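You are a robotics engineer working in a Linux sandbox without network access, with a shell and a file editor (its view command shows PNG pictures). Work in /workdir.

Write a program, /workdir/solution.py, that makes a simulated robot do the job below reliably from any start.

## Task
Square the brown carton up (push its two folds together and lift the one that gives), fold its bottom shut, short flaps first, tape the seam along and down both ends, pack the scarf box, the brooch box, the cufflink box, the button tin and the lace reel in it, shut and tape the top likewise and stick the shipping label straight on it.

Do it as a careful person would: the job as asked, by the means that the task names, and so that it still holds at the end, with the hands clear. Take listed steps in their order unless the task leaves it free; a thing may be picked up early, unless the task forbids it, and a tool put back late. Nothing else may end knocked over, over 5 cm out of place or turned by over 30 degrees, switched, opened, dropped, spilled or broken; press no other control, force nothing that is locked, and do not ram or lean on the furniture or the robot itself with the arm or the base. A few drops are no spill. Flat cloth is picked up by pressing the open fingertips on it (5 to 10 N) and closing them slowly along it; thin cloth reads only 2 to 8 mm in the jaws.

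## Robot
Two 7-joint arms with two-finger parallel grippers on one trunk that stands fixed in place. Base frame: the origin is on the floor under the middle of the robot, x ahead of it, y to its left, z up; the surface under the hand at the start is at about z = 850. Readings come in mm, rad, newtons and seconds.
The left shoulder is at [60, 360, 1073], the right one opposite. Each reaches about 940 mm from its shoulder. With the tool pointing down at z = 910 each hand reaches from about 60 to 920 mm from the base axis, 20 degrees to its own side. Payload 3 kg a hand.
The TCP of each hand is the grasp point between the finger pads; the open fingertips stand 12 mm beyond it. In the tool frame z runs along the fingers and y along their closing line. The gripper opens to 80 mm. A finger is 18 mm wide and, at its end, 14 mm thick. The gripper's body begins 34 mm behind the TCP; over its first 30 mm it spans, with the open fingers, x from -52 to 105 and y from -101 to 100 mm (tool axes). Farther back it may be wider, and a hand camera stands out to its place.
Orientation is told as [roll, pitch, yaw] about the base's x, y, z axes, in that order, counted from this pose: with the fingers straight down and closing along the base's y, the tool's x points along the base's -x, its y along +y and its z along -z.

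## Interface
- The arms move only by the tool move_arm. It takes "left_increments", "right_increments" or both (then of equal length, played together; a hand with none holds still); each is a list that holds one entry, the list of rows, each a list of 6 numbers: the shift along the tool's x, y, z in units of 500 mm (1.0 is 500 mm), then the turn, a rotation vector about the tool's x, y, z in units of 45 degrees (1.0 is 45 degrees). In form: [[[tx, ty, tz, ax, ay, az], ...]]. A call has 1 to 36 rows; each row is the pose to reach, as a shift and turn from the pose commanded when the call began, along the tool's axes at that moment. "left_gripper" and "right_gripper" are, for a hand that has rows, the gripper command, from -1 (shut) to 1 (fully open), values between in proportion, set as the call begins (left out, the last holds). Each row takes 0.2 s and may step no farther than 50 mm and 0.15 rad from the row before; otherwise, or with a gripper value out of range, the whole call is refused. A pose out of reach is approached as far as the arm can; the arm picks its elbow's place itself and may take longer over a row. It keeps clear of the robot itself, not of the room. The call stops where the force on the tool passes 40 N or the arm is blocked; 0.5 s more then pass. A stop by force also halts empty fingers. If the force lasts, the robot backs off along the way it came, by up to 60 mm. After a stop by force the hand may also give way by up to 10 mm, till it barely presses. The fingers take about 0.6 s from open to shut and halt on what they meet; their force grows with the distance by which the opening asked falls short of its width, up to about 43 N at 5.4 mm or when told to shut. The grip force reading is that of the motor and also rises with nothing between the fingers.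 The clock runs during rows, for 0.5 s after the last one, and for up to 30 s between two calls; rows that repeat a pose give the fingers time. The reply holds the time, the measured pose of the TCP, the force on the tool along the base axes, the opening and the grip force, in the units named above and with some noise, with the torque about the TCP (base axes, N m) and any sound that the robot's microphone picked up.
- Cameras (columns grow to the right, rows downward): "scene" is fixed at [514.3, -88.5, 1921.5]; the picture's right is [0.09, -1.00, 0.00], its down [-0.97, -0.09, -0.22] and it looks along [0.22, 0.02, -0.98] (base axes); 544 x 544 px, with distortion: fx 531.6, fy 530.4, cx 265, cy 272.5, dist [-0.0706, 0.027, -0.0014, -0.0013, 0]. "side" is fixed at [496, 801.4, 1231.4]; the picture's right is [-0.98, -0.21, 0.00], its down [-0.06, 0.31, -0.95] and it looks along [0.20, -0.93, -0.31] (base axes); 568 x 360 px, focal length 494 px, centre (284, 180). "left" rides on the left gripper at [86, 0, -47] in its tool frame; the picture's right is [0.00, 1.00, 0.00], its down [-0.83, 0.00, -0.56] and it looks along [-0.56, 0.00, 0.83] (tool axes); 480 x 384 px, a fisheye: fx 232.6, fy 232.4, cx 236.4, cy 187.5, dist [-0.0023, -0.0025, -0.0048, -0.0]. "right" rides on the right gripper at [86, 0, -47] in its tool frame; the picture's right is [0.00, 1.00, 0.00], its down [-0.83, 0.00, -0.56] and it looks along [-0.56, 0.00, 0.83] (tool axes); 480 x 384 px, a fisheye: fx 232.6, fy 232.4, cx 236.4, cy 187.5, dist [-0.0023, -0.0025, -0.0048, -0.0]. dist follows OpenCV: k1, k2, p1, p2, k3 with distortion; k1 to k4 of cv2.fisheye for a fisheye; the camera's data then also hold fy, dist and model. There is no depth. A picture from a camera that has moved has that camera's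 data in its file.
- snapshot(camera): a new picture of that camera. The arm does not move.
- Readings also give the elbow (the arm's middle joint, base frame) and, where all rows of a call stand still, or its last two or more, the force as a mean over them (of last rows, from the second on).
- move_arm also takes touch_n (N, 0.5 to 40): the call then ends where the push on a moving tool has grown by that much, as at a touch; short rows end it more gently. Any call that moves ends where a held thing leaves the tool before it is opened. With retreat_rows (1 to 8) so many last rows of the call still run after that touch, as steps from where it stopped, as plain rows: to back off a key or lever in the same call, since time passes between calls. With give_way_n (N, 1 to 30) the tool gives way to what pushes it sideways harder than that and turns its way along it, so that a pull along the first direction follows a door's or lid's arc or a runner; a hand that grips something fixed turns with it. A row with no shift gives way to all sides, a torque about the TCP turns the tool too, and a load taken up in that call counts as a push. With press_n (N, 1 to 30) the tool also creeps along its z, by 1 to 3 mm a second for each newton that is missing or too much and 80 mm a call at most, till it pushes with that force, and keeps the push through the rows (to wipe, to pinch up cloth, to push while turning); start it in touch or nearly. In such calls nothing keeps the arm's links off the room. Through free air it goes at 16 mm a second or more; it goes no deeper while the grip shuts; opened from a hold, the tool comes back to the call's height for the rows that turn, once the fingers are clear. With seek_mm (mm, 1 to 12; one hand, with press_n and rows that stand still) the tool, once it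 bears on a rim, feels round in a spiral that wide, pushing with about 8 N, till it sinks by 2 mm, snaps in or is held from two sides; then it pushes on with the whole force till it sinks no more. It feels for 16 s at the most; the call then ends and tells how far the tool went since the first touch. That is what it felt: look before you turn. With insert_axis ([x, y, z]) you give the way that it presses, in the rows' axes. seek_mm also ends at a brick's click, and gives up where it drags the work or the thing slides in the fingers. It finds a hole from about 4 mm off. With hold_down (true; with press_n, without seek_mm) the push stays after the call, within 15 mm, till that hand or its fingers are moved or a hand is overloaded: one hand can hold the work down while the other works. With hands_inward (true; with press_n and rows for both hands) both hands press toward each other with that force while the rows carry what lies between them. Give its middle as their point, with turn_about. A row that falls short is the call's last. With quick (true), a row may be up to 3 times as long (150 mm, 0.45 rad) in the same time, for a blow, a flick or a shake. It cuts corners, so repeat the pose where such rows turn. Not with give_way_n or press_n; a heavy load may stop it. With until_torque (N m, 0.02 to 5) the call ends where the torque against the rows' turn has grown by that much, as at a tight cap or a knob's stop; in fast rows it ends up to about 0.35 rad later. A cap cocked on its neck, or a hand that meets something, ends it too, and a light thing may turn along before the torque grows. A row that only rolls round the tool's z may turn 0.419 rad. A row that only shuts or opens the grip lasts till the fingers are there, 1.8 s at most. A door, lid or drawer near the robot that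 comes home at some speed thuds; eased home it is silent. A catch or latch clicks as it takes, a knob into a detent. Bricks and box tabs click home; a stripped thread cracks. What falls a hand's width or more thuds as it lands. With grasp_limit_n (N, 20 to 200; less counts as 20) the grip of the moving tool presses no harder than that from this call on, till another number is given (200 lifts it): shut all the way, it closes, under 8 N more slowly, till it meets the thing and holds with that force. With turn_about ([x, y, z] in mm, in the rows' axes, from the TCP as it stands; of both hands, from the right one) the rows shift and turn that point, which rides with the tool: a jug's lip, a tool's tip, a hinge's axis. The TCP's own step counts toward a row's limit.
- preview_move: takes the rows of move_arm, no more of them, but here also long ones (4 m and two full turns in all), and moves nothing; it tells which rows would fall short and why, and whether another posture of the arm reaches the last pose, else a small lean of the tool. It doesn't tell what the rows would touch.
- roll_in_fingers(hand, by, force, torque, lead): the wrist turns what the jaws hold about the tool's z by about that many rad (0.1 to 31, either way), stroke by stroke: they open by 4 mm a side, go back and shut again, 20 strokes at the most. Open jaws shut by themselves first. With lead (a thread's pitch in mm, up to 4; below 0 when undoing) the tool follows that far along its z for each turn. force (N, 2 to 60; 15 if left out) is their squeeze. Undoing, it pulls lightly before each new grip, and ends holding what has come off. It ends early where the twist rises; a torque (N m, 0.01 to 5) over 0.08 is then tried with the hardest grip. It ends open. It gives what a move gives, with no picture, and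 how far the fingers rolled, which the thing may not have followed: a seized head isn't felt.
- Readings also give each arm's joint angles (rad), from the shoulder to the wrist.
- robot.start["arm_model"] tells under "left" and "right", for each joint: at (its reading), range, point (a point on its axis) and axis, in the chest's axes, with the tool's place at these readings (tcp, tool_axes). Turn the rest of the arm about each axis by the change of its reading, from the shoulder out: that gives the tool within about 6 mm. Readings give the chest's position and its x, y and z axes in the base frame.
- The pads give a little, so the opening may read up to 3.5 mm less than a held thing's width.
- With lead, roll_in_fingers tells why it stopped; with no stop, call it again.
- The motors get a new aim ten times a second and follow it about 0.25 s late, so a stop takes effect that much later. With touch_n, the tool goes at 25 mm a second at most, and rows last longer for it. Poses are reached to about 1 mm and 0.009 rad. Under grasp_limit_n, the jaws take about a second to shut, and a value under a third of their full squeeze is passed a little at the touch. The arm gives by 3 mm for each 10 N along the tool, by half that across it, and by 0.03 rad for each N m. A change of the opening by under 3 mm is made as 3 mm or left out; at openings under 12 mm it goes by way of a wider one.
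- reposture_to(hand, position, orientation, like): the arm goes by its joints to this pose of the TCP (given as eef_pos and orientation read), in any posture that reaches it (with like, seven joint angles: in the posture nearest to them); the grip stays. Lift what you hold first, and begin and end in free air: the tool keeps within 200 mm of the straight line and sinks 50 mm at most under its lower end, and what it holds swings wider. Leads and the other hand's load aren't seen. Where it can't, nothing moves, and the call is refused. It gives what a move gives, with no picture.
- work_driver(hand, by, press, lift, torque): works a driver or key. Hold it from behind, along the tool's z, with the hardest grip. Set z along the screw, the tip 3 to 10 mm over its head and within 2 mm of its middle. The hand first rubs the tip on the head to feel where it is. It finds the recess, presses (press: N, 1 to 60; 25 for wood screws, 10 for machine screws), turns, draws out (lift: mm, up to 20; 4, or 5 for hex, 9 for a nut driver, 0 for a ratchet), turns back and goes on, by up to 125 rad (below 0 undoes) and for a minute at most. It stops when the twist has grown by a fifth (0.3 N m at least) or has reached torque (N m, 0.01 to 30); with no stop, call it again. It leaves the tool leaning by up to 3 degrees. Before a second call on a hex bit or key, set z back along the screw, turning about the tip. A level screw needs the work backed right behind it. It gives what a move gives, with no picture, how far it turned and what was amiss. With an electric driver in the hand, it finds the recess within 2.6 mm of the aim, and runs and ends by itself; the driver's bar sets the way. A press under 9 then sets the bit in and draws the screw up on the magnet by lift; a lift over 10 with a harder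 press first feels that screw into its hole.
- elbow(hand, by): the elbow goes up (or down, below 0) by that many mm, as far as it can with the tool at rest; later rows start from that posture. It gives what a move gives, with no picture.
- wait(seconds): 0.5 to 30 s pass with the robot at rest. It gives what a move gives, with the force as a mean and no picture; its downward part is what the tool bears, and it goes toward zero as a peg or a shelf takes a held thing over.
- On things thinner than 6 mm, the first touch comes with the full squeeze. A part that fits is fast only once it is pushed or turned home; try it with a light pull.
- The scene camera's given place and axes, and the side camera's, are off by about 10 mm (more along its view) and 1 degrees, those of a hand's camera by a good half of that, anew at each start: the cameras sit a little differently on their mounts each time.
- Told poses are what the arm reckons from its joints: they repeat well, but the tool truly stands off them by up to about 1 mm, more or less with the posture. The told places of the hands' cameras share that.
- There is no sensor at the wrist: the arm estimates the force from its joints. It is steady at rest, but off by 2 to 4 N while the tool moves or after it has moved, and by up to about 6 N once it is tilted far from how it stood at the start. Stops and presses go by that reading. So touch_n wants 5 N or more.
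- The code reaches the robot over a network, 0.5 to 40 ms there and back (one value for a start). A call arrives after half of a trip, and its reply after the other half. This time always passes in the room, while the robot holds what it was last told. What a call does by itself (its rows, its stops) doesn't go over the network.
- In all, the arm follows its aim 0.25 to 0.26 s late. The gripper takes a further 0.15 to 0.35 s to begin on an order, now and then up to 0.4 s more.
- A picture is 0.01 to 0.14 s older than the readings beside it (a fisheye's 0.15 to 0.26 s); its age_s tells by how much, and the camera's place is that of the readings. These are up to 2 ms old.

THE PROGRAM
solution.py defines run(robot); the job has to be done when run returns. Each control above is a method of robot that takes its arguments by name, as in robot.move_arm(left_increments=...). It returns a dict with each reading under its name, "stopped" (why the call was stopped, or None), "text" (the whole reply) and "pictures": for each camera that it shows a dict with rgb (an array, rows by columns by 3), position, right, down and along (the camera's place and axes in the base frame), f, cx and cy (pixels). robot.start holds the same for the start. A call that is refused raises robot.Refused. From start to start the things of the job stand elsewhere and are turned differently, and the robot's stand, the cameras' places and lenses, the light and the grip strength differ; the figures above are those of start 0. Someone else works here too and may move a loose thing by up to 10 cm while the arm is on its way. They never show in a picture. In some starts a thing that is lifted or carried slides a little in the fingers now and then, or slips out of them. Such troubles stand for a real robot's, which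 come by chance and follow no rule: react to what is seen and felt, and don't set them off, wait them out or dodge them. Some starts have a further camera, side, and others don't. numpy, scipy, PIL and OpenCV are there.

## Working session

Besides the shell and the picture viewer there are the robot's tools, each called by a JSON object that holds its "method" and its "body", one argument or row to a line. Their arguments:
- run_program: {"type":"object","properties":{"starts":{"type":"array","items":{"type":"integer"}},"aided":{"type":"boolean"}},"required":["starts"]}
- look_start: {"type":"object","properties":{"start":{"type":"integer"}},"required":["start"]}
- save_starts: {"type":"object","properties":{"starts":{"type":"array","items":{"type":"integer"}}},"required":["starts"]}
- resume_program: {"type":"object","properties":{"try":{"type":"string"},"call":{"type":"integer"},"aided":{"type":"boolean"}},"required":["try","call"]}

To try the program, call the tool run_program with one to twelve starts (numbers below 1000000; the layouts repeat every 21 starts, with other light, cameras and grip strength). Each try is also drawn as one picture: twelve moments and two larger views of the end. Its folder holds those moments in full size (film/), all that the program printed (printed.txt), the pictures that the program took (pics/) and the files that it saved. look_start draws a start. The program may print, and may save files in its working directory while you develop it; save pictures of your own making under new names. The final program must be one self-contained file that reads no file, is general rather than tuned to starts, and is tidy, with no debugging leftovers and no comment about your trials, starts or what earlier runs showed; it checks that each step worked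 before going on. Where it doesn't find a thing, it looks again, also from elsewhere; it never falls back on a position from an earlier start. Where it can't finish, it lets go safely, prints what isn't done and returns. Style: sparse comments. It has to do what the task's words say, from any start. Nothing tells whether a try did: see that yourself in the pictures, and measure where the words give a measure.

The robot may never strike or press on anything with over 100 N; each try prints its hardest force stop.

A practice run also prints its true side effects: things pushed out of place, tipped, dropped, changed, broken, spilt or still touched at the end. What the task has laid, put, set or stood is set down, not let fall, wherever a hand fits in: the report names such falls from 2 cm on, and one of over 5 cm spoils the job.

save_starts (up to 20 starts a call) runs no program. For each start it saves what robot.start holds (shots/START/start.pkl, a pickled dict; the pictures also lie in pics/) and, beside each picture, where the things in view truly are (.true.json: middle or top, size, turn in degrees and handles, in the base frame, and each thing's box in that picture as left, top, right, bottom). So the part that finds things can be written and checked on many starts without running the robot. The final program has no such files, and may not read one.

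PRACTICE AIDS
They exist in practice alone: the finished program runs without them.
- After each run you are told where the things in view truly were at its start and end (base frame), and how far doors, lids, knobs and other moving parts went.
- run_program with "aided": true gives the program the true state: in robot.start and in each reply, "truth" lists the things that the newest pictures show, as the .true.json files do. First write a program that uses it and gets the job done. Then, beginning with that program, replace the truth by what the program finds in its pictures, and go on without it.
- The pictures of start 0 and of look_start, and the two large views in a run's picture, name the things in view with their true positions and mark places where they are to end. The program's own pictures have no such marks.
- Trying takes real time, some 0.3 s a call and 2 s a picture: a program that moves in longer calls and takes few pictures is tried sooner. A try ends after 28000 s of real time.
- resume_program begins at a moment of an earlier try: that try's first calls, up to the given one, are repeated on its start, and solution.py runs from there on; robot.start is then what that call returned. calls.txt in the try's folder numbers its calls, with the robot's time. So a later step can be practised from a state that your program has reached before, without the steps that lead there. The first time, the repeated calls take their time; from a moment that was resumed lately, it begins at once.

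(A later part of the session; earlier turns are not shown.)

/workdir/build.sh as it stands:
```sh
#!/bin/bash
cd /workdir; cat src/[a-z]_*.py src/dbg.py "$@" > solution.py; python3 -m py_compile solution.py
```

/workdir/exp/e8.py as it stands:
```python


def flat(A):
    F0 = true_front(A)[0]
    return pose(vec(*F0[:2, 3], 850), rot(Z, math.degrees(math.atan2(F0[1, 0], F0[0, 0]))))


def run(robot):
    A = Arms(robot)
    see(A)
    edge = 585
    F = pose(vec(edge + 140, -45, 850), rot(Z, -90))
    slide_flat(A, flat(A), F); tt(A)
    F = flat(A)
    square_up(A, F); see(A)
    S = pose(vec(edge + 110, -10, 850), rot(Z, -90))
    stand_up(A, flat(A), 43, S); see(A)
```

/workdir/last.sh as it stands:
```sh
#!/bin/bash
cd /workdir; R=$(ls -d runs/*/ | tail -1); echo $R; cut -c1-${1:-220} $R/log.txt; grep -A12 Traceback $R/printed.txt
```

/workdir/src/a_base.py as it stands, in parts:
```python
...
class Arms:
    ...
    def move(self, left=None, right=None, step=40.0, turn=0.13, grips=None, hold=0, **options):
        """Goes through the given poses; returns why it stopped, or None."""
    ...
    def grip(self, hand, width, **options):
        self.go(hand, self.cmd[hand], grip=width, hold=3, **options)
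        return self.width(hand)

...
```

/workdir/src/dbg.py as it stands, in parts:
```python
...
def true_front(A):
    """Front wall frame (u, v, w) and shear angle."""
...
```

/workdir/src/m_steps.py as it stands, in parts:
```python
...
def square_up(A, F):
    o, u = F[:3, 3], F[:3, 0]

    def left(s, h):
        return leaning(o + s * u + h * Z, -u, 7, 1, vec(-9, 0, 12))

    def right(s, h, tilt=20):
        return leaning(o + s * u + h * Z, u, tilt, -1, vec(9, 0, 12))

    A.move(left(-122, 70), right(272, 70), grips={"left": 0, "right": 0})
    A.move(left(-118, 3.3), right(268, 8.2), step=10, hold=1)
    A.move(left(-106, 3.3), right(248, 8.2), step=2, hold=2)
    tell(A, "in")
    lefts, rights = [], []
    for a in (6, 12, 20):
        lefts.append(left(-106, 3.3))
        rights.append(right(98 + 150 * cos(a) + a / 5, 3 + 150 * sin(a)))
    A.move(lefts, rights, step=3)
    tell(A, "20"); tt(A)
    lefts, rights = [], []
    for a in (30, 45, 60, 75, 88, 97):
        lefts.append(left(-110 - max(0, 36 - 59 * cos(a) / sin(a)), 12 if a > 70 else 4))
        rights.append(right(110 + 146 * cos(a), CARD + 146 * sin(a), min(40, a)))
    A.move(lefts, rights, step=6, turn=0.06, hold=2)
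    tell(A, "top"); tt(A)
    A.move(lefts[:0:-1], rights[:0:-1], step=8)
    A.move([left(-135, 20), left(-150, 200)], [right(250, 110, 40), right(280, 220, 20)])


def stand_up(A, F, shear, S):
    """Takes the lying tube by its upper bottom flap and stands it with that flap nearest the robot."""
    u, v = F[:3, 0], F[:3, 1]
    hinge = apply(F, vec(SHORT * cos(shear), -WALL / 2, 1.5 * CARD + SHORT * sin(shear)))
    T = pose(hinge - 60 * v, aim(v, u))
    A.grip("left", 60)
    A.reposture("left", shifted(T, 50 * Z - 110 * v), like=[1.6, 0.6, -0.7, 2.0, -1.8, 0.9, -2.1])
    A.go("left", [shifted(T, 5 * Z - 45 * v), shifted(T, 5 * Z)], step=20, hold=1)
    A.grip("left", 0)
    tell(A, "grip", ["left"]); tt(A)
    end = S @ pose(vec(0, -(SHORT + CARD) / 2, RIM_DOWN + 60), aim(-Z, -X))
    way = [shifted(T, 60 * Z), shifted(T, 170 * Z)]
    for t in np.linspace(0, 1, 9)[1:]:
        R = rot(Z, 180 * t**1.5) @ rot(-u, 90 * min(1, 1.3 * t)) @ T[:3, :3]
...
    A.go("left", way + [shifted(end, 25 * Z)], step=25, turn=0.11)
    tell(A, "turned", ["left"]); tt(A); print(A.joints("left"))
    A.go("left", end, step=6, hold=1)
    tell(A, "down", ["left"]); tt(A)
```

{"method": "run_program", "body": {
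  "starts": [2],
  "aided": true
}}

```text
start 2: the program ran to its end; ended at 62 s after 25 calls; force stops 0; side effects: none; picture: runs/017_start2/film.png
truly, at the start (base frame, mm): brown carton middle [715.0, -15.0, 852.0], turned -95.0 degrees; scarf box middle [686.0, 278.0, 872.0], turned 83.0 degrees; brown carton inside top [671.0, -11.0, 928.0], turned -95.0 degrees; brooch box middle [765.0, 220.0, 871.0], turned 83.0 degrees; cufflink box middle [776.0, 315.0, 873.0], turned 83.0 degrees; button tin middle [847.0, 210.0, 873.0], turned 83.0 degrees; lace reel middle [859.0, 305.0, 873.0], turned 83.0 degrees; shipping label middle [984.0, -318.0, 925.0], turned -89.0 degrees; brown carton back bottom flap middle [615.0, -157.0, 861.0], turned to 0.0 degrees (shut 90.0, open 0.0); brown carton right bottom flap middle [616.0, -192.0, 854.0], turned to -0.0 degrees (shut 90.0, open 0.0); brown carton back wall middle [703.0, -164.0, 861.0], turned to 178.0 degrees (shut 90.0, open 0.0); brown carton right wall middle [701.0, -199.0, 854.0], turned to 2.0 degrees (shut 90.0, open 0.0); brown carton front bottom flap middle [627.0, -8.0, 852.0], turned to 0.0 degrees (shut 90.0, open 0.0); brown carton left bottom flap middle [633.0, 27.0, 858.0], turned to 0.0 degrees (shut 90.0, open 0.0); brown carton back top flap middle [792.0, -171.0, 861.0], turned to 0.0 degrees (shut 90.0, open 0.0); brown carton left wall middle [718.0, 20.0, 858.0], turned to 2.0 degrees (shut 90.0, open 0.0)
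truly, at the end (base frame, mm): brown carton middle [727.0, -43.0, 852.0], turned -90.0 degrees; scarf box middle [686.0, 278.0, 872.0], turned 83.0 degrees; brown carton inside top [683.0, -43.0, 928.0], turned -90.0 degrees; brooch box middle [765.0, 220.0, 871.0], turned 83.0 degrees; cufflink box middle [776.0, 315.0, 873.0], turned 83.0 degrees; button tin middle [847.0, 210.0, 873.0], turned 83.0 degrees; lace reel middle [859.0, 305.0, 873.0], turned 83.0 degrees; shipping label middle [984.0, -318.0, 925.0], turned -89.0 degrees; brown carton left bottom flap middle [642.0, -2.0, 883.0], turned to 0.0 degrees (shut 90.0, open 0.0); brown carton back wall middle [727.0, -182.0, 911.0], turned to 158.1 degrees (shut 90.0, open 0.0); brown carton right wall middle [727.0, -223.0, 880.0], turned to 21.9 degrees (shut 90.0, open 0.0); brown carton left wall middle [727.0, -2.0, 883.0], turned to 21.9 degrees (shut 90.0, open 0.0); red tape gun middle [788.0, -426.0, 879.0], turned -3.0 degrees; brown carton front bottom flap middle [638.0, -43.0, 852.0], turned to 0.2 degrees (shut 90.0, open 0.0); brown carton right bottom flap middle [642.0, -223.0, 880.0], turned to -0.0 degrees (shut 90.0, open 0.0); brown carton back bottom flap middle [638.0, -182.0, 911.0], turned to 0.4 degrees (shut 90.0, open 0.0)
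truly, parts that move: brown carton back bottom flap turns from 90 (shut) to 0 (open) degrees: 0 at the start, 0 to 0.4 on the way, 0.4 at the end; brown carton right bottom flap turns from 90 (shut) to 0 (open) degrees: -0 at the start, -0 to -0 on the way, -0 at the end; brown carton back wall turns from 90 (shut) to 0 (open) degrees: 178 at the start, 88.5 to 178 on the way, 158.1 at the end; brown carton right wall turns from 90 (shut) to 0 (open) degrees: 2 at the start, 2 to 91.5 on the way, 21.9 at the end; brown carton front bottom flap turns from 90 (shut) to 0 (open) degrees: 0 at the start, 0 to 0.2 on the way, 0.2 at the end; brown carton left bottom flap turns from 90 (shut) to 0 (open) degrees: 0 at the start, 0 to 0 on the way, 0 at the end; brown carton back top flap turns from 90 (shut) to 0 (open) degrees: 0 at the start, 0 to 0 on the way, 0 at the end; brown carton left wall turns from 90 (shut) to 0 (open) degrees: 2 at the start, 2 to 91.5 on the way, 21.9 at the end
```

```bash
cd /workdir; ./last.sh 170; R=$(ls -d runs/*/ | tail -1); tail -1 $R/calls.txt
```

```text
runs/017_start2/
      see wall=2 b[L0 R-0 F0 B0] t[- - - B0] at [709.3 -89.3 856.3] yaw -94.4 v[100  -8   0]
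       wall=2 b[- R-0 F0 B0] t[- - F0 B0] at [ 724.1 -120.   856.2] yaw -90.3 v[100  -1   0]
[in] t=20.4 | l [727  78 864] e6.6/0.01 F[-0.1 11.3  1.8] w0.0 | r [ 723 -314  867] e8.1/0.01 F[ -1.5 -11.9  -0.1] w0.0
[20] t=24.3 | l [727  77 864] e6.1/0.01 F[ 0.3 10.1  1.1] w0.0 | r [ 722 -306  913] e5.7/0.01 F[-1.6 -8.3 -1.1] w0.0
       wall=20 b[L0 R-0 F0 -] t[L0 - F0 -] at [ 724.7 -113.8  879.2] yaw -90.6 v[100  -1   0]
[top] t=32.0 | l [727 124 875] e6.3/0.02 F[-1.1  7.7  5.8] w0.0 | r [ 724 -156 1010] e8.9/0.01 F[-4.1 -4.9 11.6] w0.0
       wall=92 b[L0 R-0 - B0] t[L0 - - -] at [725.  -33.1 928.6] yaw -90.2 v[100   0   0]
      see wall=34 b[L0 R-0 - B0] t[L0 - - -] at [ 724.6 -106.1  895.8] yaw -90.3 v[100   0   0]
[grip] t=48.8 | l [ 614 -152  962] e1.2/0.00 F[-0.3 -2.8  0.5] w0.0
       wall=22 b[L0 R-0 F0 B0] t[- - - B0] at [ 727.2 -112.5  881.5] yaw -90.1 v[100   0   0]
[turned] t=59.2 | l [ 618   -9 1112] e1.4/0.00 F[ 1.1 -0.2  0.5] w0.0
       wall=22 b[L0 R-0 - B0] t[- - - B0] at [ 727.1 -112.5  881.4] yaw -90.0 v[100   0   0]
[ 1.2  0.5 -0.8  1.5  0.3  1.3 -1.2]
[down] t=60.9 | l [ 618   -9 1087] e1.3/0.00 F[ 2.  -1.1  2.4] w0.0
       wall=22 b[L0 R-0 F0 B0] t[- - - -] at [ 727.2 -112.5  881.6] yaw -90.1 v[100   0   0]
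      see wall=22 b[L0 R-0 F0 B0] t[- - - -] at [ 727.2 -112.5  881.6] yaw -90.1 v[100   0   0]
25 62.0 s wait
```

```bash
cd /workdir; python3 - <<'EOF'
s=open('src/m_steps.py').read()
s=s.replace('''    A.move(lefts[:0:-1], rights[:0:-1], step=8)
    A.move([left(-135, 20), left(-150, 200)], [right(250, 110, 40), right(280, 220, 20)])
''','''    A.move(lefts[:1:-1], rights[:1:-1], step=8)
    A.move([left(-115, 12), left(-135, 40), left(-150, 200)], [right(215, 140, 40), right(250, 170, 40), right(280, 240)], step=15)
''').replace('A.grip("left", 60)','A.grip("left", 76)')
open('src/m_steps.py','w').write(s)
s=open('exp/e8.py').read()
s=s.replace("stand_up(A, flat(A), 43, S)","stand_up(A, flat(A), true_front(A)[1], S)")
open('exp/e8.py','w').write(s)
EOF
./build.sh exp/e8.py
```

```text
(no output)
```

{"method": "run_program", "body": {
  "starts": [2],
  "aided": true
}}

```text
start 2: the program ran to its end; ended at 63 s after 25 calls; force stops 0; side effects: none; picture: runs/018_start2/film.png
truly, at the start (base frame, mm): brown carton middle [715.0, -15.0, 852.0], turned -95.0 degrees; scarf box middle [686.0, 278.0, 872.0], turned 83.0 degrees; brown carton inside top [671.0, -11.0, 928.0], turned -95.0 degrees; brooch box middle [765.0, 220.0, 871.0], turned 83.0 degrees; cufflink box middle [776.0, 315.0, 873.0], turned 83.0 degrees; button tin middle [847.0, 210.0, 873.0], turned 83.0 degrees; lace reel middle [859.0, 305.0, 873.0], turned 83.0 degrees; shipping label middle [984.0, -318.0, 925.0], turned -89.0 degrees; brown carton back bottom flap middle [615.0, -157.0, 861.0], turned to 0.0 degrees (shut 90.0, open 0.0); brown carton right bottom flap middle [616.0, -192.0, 854.0], turned to -0.0 degrees (shut 90.0, open 0.0); brown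 carton back wall middle [703.0, -164.0, 861.0], turned to 178.0 degrees (shut 90.0, open 0.0); brown carton right wall middle [701.0, -199.0, 854.0], turned to 2.0 degrees (shut 90.0, open 0.0); brown carton front bottom flap middle [627.0, -8.0, 852.0], turned to 0.0 degrees (shut 90.0, open 0.0); brown carton left bottom flap middle [633.0, 27.0, 858.0], turned to 0.0 degrees (shut 90.0, open 0.0); brown carton back top flap middle [792.0, -171.0, 861.0], turned to 0.0 degrees (shut 90.0, open 0.0); brown carton left wall middle [718.0, 20.0, 858.0], turned to 2.0 degrees (shut 90.0, open 0.0)
truly, at the end (base frame, mm): brown carton middle [742.0, -46.0, 852.0], turned -83.0 degrees; scarf box middle [686.0, 278.0, 872.0], turned 83.0 degrees; brown carton inside top [698.0, -51.0, 928.0], turned -83.0 degrees; brooch box middle [765.0, 220.0, 871.0], turned 83.0 degrees; cufflink box middle [776.0, 315.0, 873.0], turned 83.0 degrees; button tin middle [847.0, 210.0, 873.0], turned 83.0 degrees; lace reel middle [859.0, 305.0, 873.0], turned 83.0 degrees; shipping label middle [984.0, -318.0, 925.0], turned -89.0 degrees; brown carton left bottom flap middle [653.0, -16.0, 883.0], turned to 0.0 degrees (shut 90.0, open 0.0); brown carton left wall middle [737.0, -5.0, 883.0], turned to 21.4 degrees (shut 90.0, open 0.0); brown carton back bottom flap middle [670.0, -195.0, 910.0], turned to 0.5 degrees (shut 90.0, open 0.0); brown carton front bottom flap middle [654.0, -57.0, 852.0], turned to 0.2 degrees (shut 90.0, open 0.0); brown carton back wall middle [759.0, -185.0, 910.0], turned to 158.6 degrees (shut 90.0, open 0.0); brown carton right bottom flap middle [679.0, -235.0, 879.0], turned to -0.0 degrees (shut 90.0, open 0.0); brown carton right wall middle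 [764.0, -225.0, 879.0], turned to 21.4 degrees (shut 90.0, open 0.0); red tape gun middle [788.0, -426.0, 879.0], turned -3.0 degrees
truly, parts that move: brown carton back bottom flap turns from 90 (shut) to 0 (open) degrees: 0 at the start, 0 to 0.5 on the way, 0.5 at the end; brown carton right bottom flap turns from 90 (shut) to 0 (open) degrees: -0 at the start, -0 to -0 on the way, -0 at the end; brown carton back wall turns from 90 (shut) to 0 (open) degrees: 178 at the start, 87.6 to 178 on the way, 158.6 at the end; brown carton right wall turns from 90 (shut) to 0 (open) degrees: 2 at the start, 2 to 92.4 on the way, 21.4 at the end; brown carton front bottom flap turns from 90 (shut) to 0 (open) degrees: 0 at the start, 0 to 0.2 on the way, 0.2 at the end; brown carton left bottom flap turns from 90 (shut) to 0 (open) degrees: 0 at the start, 0 to 0 on the way, 0 at the end; brown carton back top flap turns from 90 (shut) to 0 (open) degrees: 0 at the start, 0 to 0 on the way, 0 at the end; brown carton left wall turns from 90 (shut) to 0 (open) degrees: 2 at the start, 2 to 92.4 on the way, 21.4 at the end
```

```bash
cd /workdir; ./last.sh 170 | tail -11; R=$(ls -d runs/*/ | tail -1); tail -1 $R/calls.txt
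```

```text
[top] t=31.0 | l [727 125 876] e6.1/0.02 F[-1.   8.2  5.8] w0.0 | r [ 725 -154 1010] e8.3/0.01 F[-2.8 -5.3 11. ] w0.0
       wall=92 b[L0 R-0 - B0] t[L0 - - -] at [726.1 -32.6 928.6] yaw -90.1 v[100   0   0]
      see wall=35 b[L0 R-0 - B0] t[L0 - - B0] at [ 725.8 -105.6  896.3] yaw -90.2 v[100   0   0]
[grip] t=49.4 | l [ 616 -167  946] e0.9/0.01 F[ 0.8 -3.7 -0.1] w0.0
       wall=21 b[L0 R-0 F0 B0] t[- - - B0] at [ 750.4 -115.3  880.8] yaw -83.2 v[99 12  0]
[turned] t=59.9 | l [ 619  -10 1111] e0.9/0.01 F[ 0.6 -1.2  1.8] w0.0
       wall=21 b[L0 R-0 F0 B0] t[- - - -] at [ 750.3 -115.3  880.8] yaw -83.2 v[99 12  0]
[ 1.2  0.5 -0.7  1.5  0.3  1.3 -1.2]
[down] t=61.6 | l [ 619  -10 1086] e0.9/0.01 F[0.7 0.3 2.1] w0.0
       wall=21 b[L0 R-0 F0 B0] t[- - - -] at [ 750.3 -115.3  880.8] yaw -83.2 v[99 12  0]
      see wall=21 b[L0 R-0 F0 B0] t[- - - -] at [ 750.3 -115.3  880.8] yaw -83.2 v[99 12  0]
25 62.6 s wait
```

```bash
cd /workdir && ls && cat src/a_base.py && cat src/m_steps.py
```

```text
__pycache__
build.sh
dev.py
exp
last.sh
mont.py
pics
runs
shots
solution.py
src
start0
up.py
v
import math

import cv2
import numpy as np
from scipy.optimize import least_squares
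from scipy.spatial.transform import Rotation, Slerp

X, Y, Z = np.eye(3)
DOWN = np.diag([-1.0, 1.0, -1.0])
HANDS = ("left", "right")


class Failed(Exception):
    pass


def vec(*a):
    return np.array(a, float)


def unit(v):
    return np.asarray(v, float) / np.linalg.norm(v)


def rot(axis, deg):
    return Rotation.from_rotvec(unit(axis) * math.radians(deg)).as_matrix()


def rotvec(R):
    return Rotation.from_matrix(R).as_rotvec()


def wrap(deg, period=360.0):
    return (deg + period / 2) % period - period / 2


def pose(p=(0, 0, 0), R=np.eye(3)):
    T = np.eye(4)
    T[:3, :3], T[:3, 3] = R, p
    return T


def inv(T):
    return pose(-T[:3, :3].T @ T[:3, 3], T[:3, :3].T)


def apply(T, pts):
    return np.asarray(pts, float) @ T[:3, :3].T + T[:3, 3]


def shifted(T, d):
    return pose(T[:3, 3] + d, T[:3, :3])


def aim(z, x):
    """Tool axes with the fingers along z and the camera side towards x."""
    z = unit(z)
    x = unit(x - np.dot(x, z) * z)
    return np.column_stack([x, np.cross(z, x), z])


def turned(T, point, axis, deg):
    R = rot(axis, deg)
    return pose(point - R @ point, R) @ T


def blend(A, B, t):
    R = A[:3, :3] @ Rotation.from_rotvec(t * rotvec(A[:3, :3].T @ B[:3, :3])).as_matrix()
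    return pose(A[:3, 3] + t * (B[:3, 3] - A[:3, 3]), R)


def gap(A, B):
    return np.linalg.norm(A[:3, 3] - B[:3, 3]), np.linalg.norm(rotvec(A[:3, :3].T @ B[:3, :3]))


class Arms:
    """Moves both hands through poses given in the base frame."""

    def __init__(self, robot):
        self.robot = robot
        self.last = robot.start
        self.cmd = {h: self.at(h) for h in HANDS}

    def at(self, hand):
        R = Rotation.from_euler("xyz", self.last[hand + "_orientation"]).as_matrix()
        return pose(self.last[hand + "_eef_pos"], R @ DOWN)

    def force(self, hand):
        return np.array(self.last[hand + "_force"])

    def width(self, hand):
        return self.last[hand + "_grip_width"]

    def joints(self, hand):
        return np.array(self.last[hand + "_joint angles"])

    def sync(self, *hands):
        for h in hands or HANDS:
            self.cmd[h] = self.at(h)

    def play(self, rows, grips=None, **options):
        args = dict(options)
        for h, poses in rows.items():
            back = inv(self.cmd[h])
            steps = [back @ T for T in poses]
            args[h + "_increments"] = [[[*map(float, S[:3, 3] / 500), *map(float, rotvec(S[:3, :3]) / (math.pi / 4))]
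                                        for S in steps]]
            if grips and grips.get(h) is not None:
                args[h + "_gripper"] = float(np.clip(grips[h] / 40 - 1, -1, 1))
        self.last = self.robot.move_arm(**args)
        short = [h for h in rows if h + " hand out of reach" in self.last["text"]]
        for h, poses in rows.items():
            self.cmd[h] = self.at(h) if self.last["stopped"] or h in short else poses[-1]
        return self.last["stopped"] or ("out of reach" if short else None)

    def move(self, left=None, right=None, step=40.0, turn=0.13, grips=None, hold=0, **options):
        """Goes through the given poses; returns why it stopped, or None."""
        ways = {h: [w] if isinstance(w, np.ndarray) else list(w)
                for h, w in zip(HANDS, (left, right)) if w is not None}
        count = max(map(len, ways.values()))
        ways = {h: [self.cmd[h]] + w + w[-1:] * (count - len(w)) for h, w in ways.items()}
        rows = {h: [] for h in ways}
        for i in range(count):
            gaps = [gap(w[i], w[i + 1]) for w in ways.values()]
            n = max(1, *(math.ceil(max(d / step, a / turn) - 1e-6) for d, a in gaps))
            for h, w in ways.items():
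                rows[h] += [blend(w[i], w[i + 1], (k + 1) / n) for k in range(n)]
        rows = {h: r + r[-1:] * hold for h, r in rows.items()}
        total = len(next(iter(rows.values())))
        for i in range(0, total, 36):
            stop = self.play({h: r[i:i + 36] for h, r in rows.items()}, grips if i == 0 else None, **options)
            if stop:
                return stop
        return None

    def go(self, hand, way, grip=None, **options):
        return self.move(**{hand: way}, grips={hand: grip}, **options)

    def grip(self, hand, width, **options):
        self.go(hand, self.cmd[hand], grip=width, hold=3, **options)
        return self.width(hand)

    def reposture(self, hand, T, like=None):
        angles = Rotation.from_matrix(T[:3, :3] @ DOWN).as_euler("xyz")
        args = {} if like is None else {"like": [float(q) for q in like]}
        self.last = self.robot.reposture_to(hand=hand, position=T[:3, 3].tolist(), orientation=angles.tolist(), **args)
        self.sync(hand)

    def look(self, camera):
        return self.robot.snapshot(camera=camera)["pictures"][camera]


# The carton, in mm. Its creases lie at the inner faces of the card.
LONG, SHORT, CARD, FLAP = 220.0, 150.0, 3.5, 75.0
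WALL, SUNK = 101.4, 4.1
RIM_UP, RIM_DOWN = CARD + WALL, FLAP + WALL
TIP = vec(0, 0, 12)


def sin(deg):
    return math.sin(math.radians(deg))


def cos(deg):
    return math.cos(math.radians(deg))


def leaning(point, out, tilt, camera=1, corner=TIP):
    """A hand leaning towards `out`, its camera on that side (1) or opposite (-1), `corner` at the point."""
    R = aim(-Z * cos(tilt) - out * sin(tilt), camera * (out * cos(tilt) - Z * sin(tilt)))
    return pose(point - R @ corner, R)


def slide_flat(A, now, goal):
    hand = pose(vec(100, 0, 22), aim(-Z, -Y))
    A.go("right", shifted(now @ hand, 40 * Z), grip=80)
    A.go("right", shifted(now @ hand, 12 * Z))
    A.go("right", shifted(now @ hand, -10 * Z), step=4, touch_n=6)
    hand[2, 3] += A.at("right")[2, 3] - (now @ hand)[2, 3] - 3
    A.go("right", [now @ hand, goal @ hand], step=8, turn=0.03, hold=1)
    A.go("right", shifted(goal @ hand, 60 * Z))


def square_up(A, F):
    o, u = F[:3, 3], F[:3, 0]

    def left(s, h):
        return leaning(o + s * u + h * Z, -u, 7, 1, vec(-9, 0, 12))

    def right(s, h, tilt=20):
        return leaning(o + s * u + h * Z, u, tilt, -1, vec(9, 0, 12))

    A.move(left(-122, 70), right(272, 70), grips={"left": 0, "right": 0})
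    A.move(left(-118, 3.3), right(268, 8.2), step=10, hold=1)
    A.move(left(-106, 3.3), right(248, 8.2), step=2, hold=2)
    tell(A, "in")
    lefts, rights = [], []
    for a in (6, 12, 20):
        lefts.append(left(-106, 3.3))
        rights.append(right(98 + 150 * cos(a) + a / 5, 3 + 150 * sin(a)))
    A.move(lefts, rights, step=3)
    tell(A, "20"); tt(A)
    lefts, rights = [], []
    for a in (30, 45, 60, 75, 88, 97):
        lefts.append(left(-110 - max(0, 36 - 59 * cos(a) / sin(a)), 12 if a > 70 else 4))
        rights.append(right(110 + 146 * cos(a), CARD + 146 * sin(a), min(40, a)))
    A.move(lefts, rights, step=6, turn=0.06, hold=2)
    tell(A, "top"); tt(A)
    A.move(lefts[:1:-1], rights[:1:-1], step=8)
    A.move([left(-115, 12), left(-135, 40), left(-150, 200)], [right(215, 140, 40), right(250, 170, 40), right(280, 240)], step=15)


def stand_up(A, F, shear, S):
    """Takes the lying tube by its upper bottom flap and stands it with that flap nearest the robot."""
    u, v = F[:3, 0], F[:3, 1]
    hinge = apply(F, vec(SHORT * cos(shear), -WALL / 2, 1.5 * CARD + SHORT * sin(shear)))
    T = pose(hinge - 60 * v, aim(v, u))
    A.grip("left", 76)
    A.reposture("left", shifted(T, 50 * Z - 110 * v), like=[1.6, 0.6, -0.7, 2.0, -1.8, 0.9, -2.1])
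    A.go("left", [shifted(T, 5 * Z - 45 * v), shifted(T, 5 * Z)], step=20, hold=1)
    A.grip("left", 0)
    tell(A, "grip", ["left"]); tt(A)
    end = S @ pose(vec(0, -(SHORT + CARD) / 2, RIM_DOWN + 60), aim(-Z, -X))
    way = [shifted(T, 60 * Z), shifted(T, 170 * Z)]
    for t in np.linspace(0, 1, 9)[1:]:
        R = rot(Z, 180 * t**1.5) @ rot(-u, 90 * min(1, 1.3 * t)) @ T[:3, :3]
        p = T[:3, 3] + min(1, 2.5 * t) * (end - T)[:3, 3]
        way.append(pose(vec(p[0], p[1], S[2, 3] + np.interp(t, (0, 0.25, 0.7, 1), (270, 330, 330, 290))), R))
    A.go("left", way + [shifted(end, 25 * Z)], step=25, turn=0.11)
    tell(A, "turned", ["left"]); tt(A); print(A.joints("left"))
    A.go("left", end, step=6, hold=1)
    tell(A, "down", ["left"]); tt(A)
```

```bash
cd /workdir && cat src/dbg.py && cat exp/e8.py && cat exp/e7.py && ls runs && cat runs/018_start2/calls.txt && cat runs/018_start2/log.txt
```

```text
import pickle, time
np.set_printoptions(precision=1, suppress=True, linewidth=200)
_n = [0]
_log = open("log.txt", "w", buffering=1)
_print = print


def print(*a):
    _print(*a, file=_log)


def cam_pose(target, dist, az, el, roll=0):
    d = vec(math.cos(math.radians(el))*math.cos(math.radians(az)), math.cos(math.radians(el))*math.sin(math.radians(az)), -math.sin(math.radians(el)))
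    c = target - d*dist
    h = vec(math.cos(math.radians(az)), math.sin(math.radians(az)), 0)
    side = rot(d, roll) @ np.cross(Z, h)
    z = rot(side, 34.1) @ d
    R = aim(z, rot(side, 90) @ z)
    return pose(c - R @ vec(86, 0, -47), R)


def keep(A, camera, name=None):
    r = A.robot.snapshot(camera=camera)
    pic = r["pictures"][camera]
    _n[0] += 1
    name = f"p{_n[0]:02d}_{name or camera}"
    A.truth = r.get("truth")
    pickle.dump({"pic": pic, "truth": r.get("truth"), "state": {k: v for k, v in A.last.items() if k != "pictures"}}, open(name + ".pkl", "wb"))
    cv2.imwrite(name + ".png", pic["rgb"][:, :, ::-1])
    return pic


def truth(A):
    return {t["name"].replace("brown carton", "c").replace("bottom", "b").replace("top", "t").replace(" flap", ""): t for t in (A.last.get("truth") or [])}


def tell(A, tag="", hands=HANDS):
    s = f"[{tag}] t={A.last['clock']:.1f}" + (f" STOP={A.last['stopped'][11:70]}" if A.last['stopped'] else "")
    for h in hands:
        d = A.at(h)[:3, 3] - A.cmd[h][:3, 3]
        s += f" | {h[0]} {A.at(h)[:3, 3].round().astype(int)} e{np.linalg.norm(d):.1f}/{gap(A.at(h), A.cmd[h])[1]:.2f} F{A.force(h)} w{A.width(h):.1f}"
    for line in A.last["text"].split("\n"):
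        if not line.startswith(("stops so far", "clock", "left_", "right_", "chest", "right joints", "left joints", "stopped")): s += " // " + line
    print(s)


def tt(A):
    T = truth(A)
    W = [v["now"] if "back" not in k else 180 - v["now"] for k, v in T.items() if k.endswith("wall") and "now" in v]
    s = f"      wall={W[0]:.0f}" if W else "      "
    for e in "bt":
        s += f" {e}[" + " ".join(f"{n[0].upper()}{T[f'c {n} {e}']['now']:.0f}" if f"c {n} {e}" in T else "-" for n in ("left", "right", "front", "back")) + "]"
    print(s, [T["c"][k] for k in ("centre", "yaw", "tilt")] if "c" in T else "")


def gun_truth(A):
    for t in A.last.get("truth") or []:
        if "tape" in t["name"]: print("    ", t["name"], *[t.get(k) for k in ("centre", "yaw", "tilt", "foot_top_z", "handles")])


def true_front(A):
    """Front wall frame (u, v, w) and shear angle."""
    T = truth(A)
    W = [v["now"] if "back" not in k else 180 - v["now"] for k, v in T.items() if k.endswith("wall") and "now" in v]
    a = W[0] if W else 90.0
    e = vec(math.cos(math.radians(a)), 0, math.sin(math.radians(a))); n = vec(e[2], 0, -e[0]); h = vec(0, 0, 1.75)
    M, P = [], []
    def add(k, f, m):
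        if k in T and f in T[k]: M.append(m); P.append(T[k][f])
    add("c", "centre", vec(0, 0, 0)); add("c inside", "top", vec(0, -44, 76.75))
    add("c right wall", "pivot", 110*X + h); add("c back wall", "pivot", 110*X + h + 150*e); add("c left wall", "pivot", -110*X + h + 150*e)
    for s, k in ((1, "t"), (-1, "b")):
        add("c front " + k, "pivot", s*50.7*Y); add("c back " + k, "pivot", s*50.7*Y + 2*h + 150*e)
        add("c right " + k, "pivot", s*46.6*Y + 110*X + h + 75*e + 1.75*n); add("c left " + k, "pivot", s*46.6*Y - 110*X + h + 75*e - 1.75*n)
    if len(M) < 3: return None, a
    M, P = np.array(M), np.array(P, float)
    R = Rotation.align_vectors(P - P.mean(0), M - M.mean(0))[0].as_matrix()
    return pose(P.mean(0) - R @ M.mean(0), R), a


def true_box(A):
    F, a = true_front(A)
    if F is None: return None
    return pose(apply(F, vec(75*math.cos(math.radians(a)), 0, 1.75 + 75*math.sin(math.radians(a)))), F[:3, :3] @ np.column_stack([X, -Z, Y]))


def tt(A, tag=""):
    T = truth(A); B = true_box(A)
    s = f"      {tag} wall={true_front(A)[1]:.0f}"
    for e in "bt":
        s += f" {e}[" + " ".join(f"{n[0].upper()}{T[f'c {n} {e}']['now']:.0f}" if f"c {n} {e}" in T else "-" for n in ("left", "right", "front", "back")) + "]"
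    if B is not None: s += f" at {B[:3,3]} yaw {math.degrees(math.atan2(B[1,0],B[0,0])):.1f} v{(B[:3,2]*100).round().astype(int)}"
    print(s)


def see(A, cam="scene"):
    keep(A, cam); A.last = A.robot.wait(seconds=0.5); tt(A, "see")


def flat(A):
    F0 = true_front(A)[0]
    return pose(vec(*F0[:2, 3], 850), rot(Z, math.degrees(math.atan2(F0[1, 0], F0[0, 0]))))


def run(robot):
    A = Arms(robot)
    see(A)
    edge = 585
    F = pose(vec(edge + 140, -45, 850), rot(Z, -90))
    slide_flat(A, flat(A), F); tt(A)
    F = flat(A)
    square_up(A, F); see(A)
    S = pose(vec(edge + 110, -10, 850), rot(Z, -90))
    stand_up(A, flat(A), true_front(A)[1], S); see(A)


def run(robot):
    A = Arms(robot)
    see(A)
    F, a = true_front(A)
    c = vec(710, -90, 850)
    T = A.cmd["left"]
    G = turned(shifted(T, c + vec(73, 0, 125.7) - apply(F, vec(150*math.cos(math.radians(a)), 0, 3.5+150*math.sin(math.radians(a)))) + vec(-35, -60, 0)), T[:3, 3], Z, 0)
    A.go("left", [shifted(T, vec(-20, 0, 15)), shifted(G, 15*Z), G], step=15, hold=1); tell(A, "placed", ["left"]); tt(A)
    A.grip("left", 50)
    A.go("left", shifted(G, vec(-20, 10, 40))); tt(A)
    F, a = true_front(A)
    u = unit(F[:3, 0] * [1, 1, 0]); w = np.cross(Z, u)
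    o = vec(*F[:2, 3], 850)
    T = pose(o - 50*u + 240*Z, aim(-Z, -u))
    A.go("left", [shifted(T, 40*Z), T], step=20, hold=1); A.grip("left", 0); tell(A, "regrip", ["left"]); tt(A)
    def tip(p, t, out):
        z = -Z * math.cos(math.radians(t)) - out * math.sin(math.radians(t))
        R = aim(z, Z)
        return pose(p - R @ vec(0, 0, 12), R)
    zh = 172.3
    def at(a, s, inward, h):
        e = u*math.cos(math.radians(a)) + w*math.sin(math.radians(a)); n = np.cross(e, Z)
        return o + 110*u + 1.75*w + s*e - inward*n + (zh + h)*Z
    A.go("right", [tip(at(50, 115, -40, 120), 60, u), tip(at(50, 115, -40, 22), 60, u)], turn=0.1); tell(A, "ready", ["right"]); print(A.joints("right"))
    for a in (55, 65, 75, 85, 90):
        A.go("right", tip(at(a, 115, -8, 22), 60, u), step=6, hold=2); tell(A, a); tt(A)
    see(A, "side")
    for f in (15, 30, 45, 60, 75, 90, 100, 110):
        r, d = 24, 3.5 + 5
        s, k = math.sin(math.radians(f)), math.cos(math.radians(f))
        A.go("right", tip(at(90, 115 - 40*min(1, f/60), r*s - d*k, r*k + d*s), 60, u), step=4, hold=2); tell(A, f"f{f}"); tt(A)
    see(A, "side"); see(A)
    for h in (10, 20, 35, 60):
        A.go("right", tip(at(90, 75, 20, h), 60, u), step=4, hold=2); tell(A, f"h{h}"); tt(A)
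    A.go("right", tip(at(90, 75, -40, 120), 60, u)); see(A, "side"); keep(A, "right")
003_start0
004_start0
005_start2
006_start2
007_start2
008_start2
009_start2
010_start2
011_start2
012_start2
013_start2
014_start2
015_start2
016_start2
017_start2
018_start2
1 0.1 s snapshot
2 1.1 s wait
3 4.0 s move_arm
4 5.4 s move_arm
5 6.9 s move_arm
6 9.1 s move_arm
7 10.1 s move_arm
8 14.4 s move_arm
9 16.5 s move_arm
10 19.4 s move_arm
11 23.3 s move_arm
12 31.0 s move_arm
13 34.4 s move_arm
14 38.5 s move_arm
15 38.5 s snapshot
16 39.5 s wait
17 41.6 s move_arm
18 45.1 s reposture_to
19 47.2 s move_arm
20 49.4 s move_arm
21 57.2 s move_arm
22 59.9 s move_arm
23 61.6 s move_arm
24 61.6 s snapshot
25 62.6 s wait
      see wall=2 b[L0 R-0 F0 B0] t[- - - B0] at [709.3 -89.3 856.3] yaw -94.4 v[100  -8   0]
       wall=2 b[- R-0 F0 B0] t[- - F0 B0] at [ 724.7 -119.   856.3] yaw -90.1 v[100   0   1]
[in] t=19.4 | l [727  79 864] e7.1/0.01 F[ 0.3 13.7  1.7] w0.0 | r [ 724 -312  867] e7.4/0.01 F[ -2.2 -12.4   0.1] w0.0
[20] t=23.3 | l [727  78 864] e6.1/0.01 F[ 0.1 12.1  1.3] w0.0 | r [ 724 -305  913] e5.5/0.01 F[ -2.  -10.2  -0.9] w0.0
       wall=20 b[L0 R-0 F0 -] t[L0 - F0 -] at [ 725.8 -112.8  879.1] yaw -90.4 v[100  -1   0]
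[top] t=31.0 | l [727 125 876] e6.1/0.02 F[-1.   8.2  5.8] w0.0 | r [ 725 -154 1010] e8.3/0.01 F[-2.8 -5.3 11. ] w0.0
       wall=92 b[L0 R-0 - B0] t[L0 - - -] at [726.1 -32.6 928.6] yaw -90.1 v[100   0   0]
      see wall=35 b[L0 R-0 - B0] t[L0 - - B0] at [ 725.8 -105.6  896.3] yaw -90.2 v[100   0   0]
[grip] t=49.4 | l [ 616 -167  946] e0.9/0.01 F[ 0.8 -3.7 -0.1] w0.0
       wall=21 b[L0 R-0 F0 B0] t[- - - B0] at [ 750.4 -115.3  880.8] yaw -83.2 v[99 12  0]
[turned] t=59.9 | l [ 619  -10 1111] e0.9/0.01 F[ 0.6 -1.2  1.8] w0.0
       wall=21 b[L0 R-0 F0 B0] t[- - - -] at [ 750.3 -115.3  880.8] yaw -83.2 v[99 12  0]
[ 1.2  0.5 -0.7  1.5  0.3  1.3 -1.2]
[down] t=61.6 | l [ 619  -10 1086] e0.9/0.01 F[0.7 0.3 2.1] w0.0
       wall=21 b[L0 R-0 F0 B0] t[- - - -] at [ 750.3 -115.3  880.8] yaw -83.2 v[99 12  0]
      see wall=21 b[L0 R-0 F0 B0] t[- - - -] at [ 750.3 -115.3  880.8] yaw -83.2 v[99 12  0]
```

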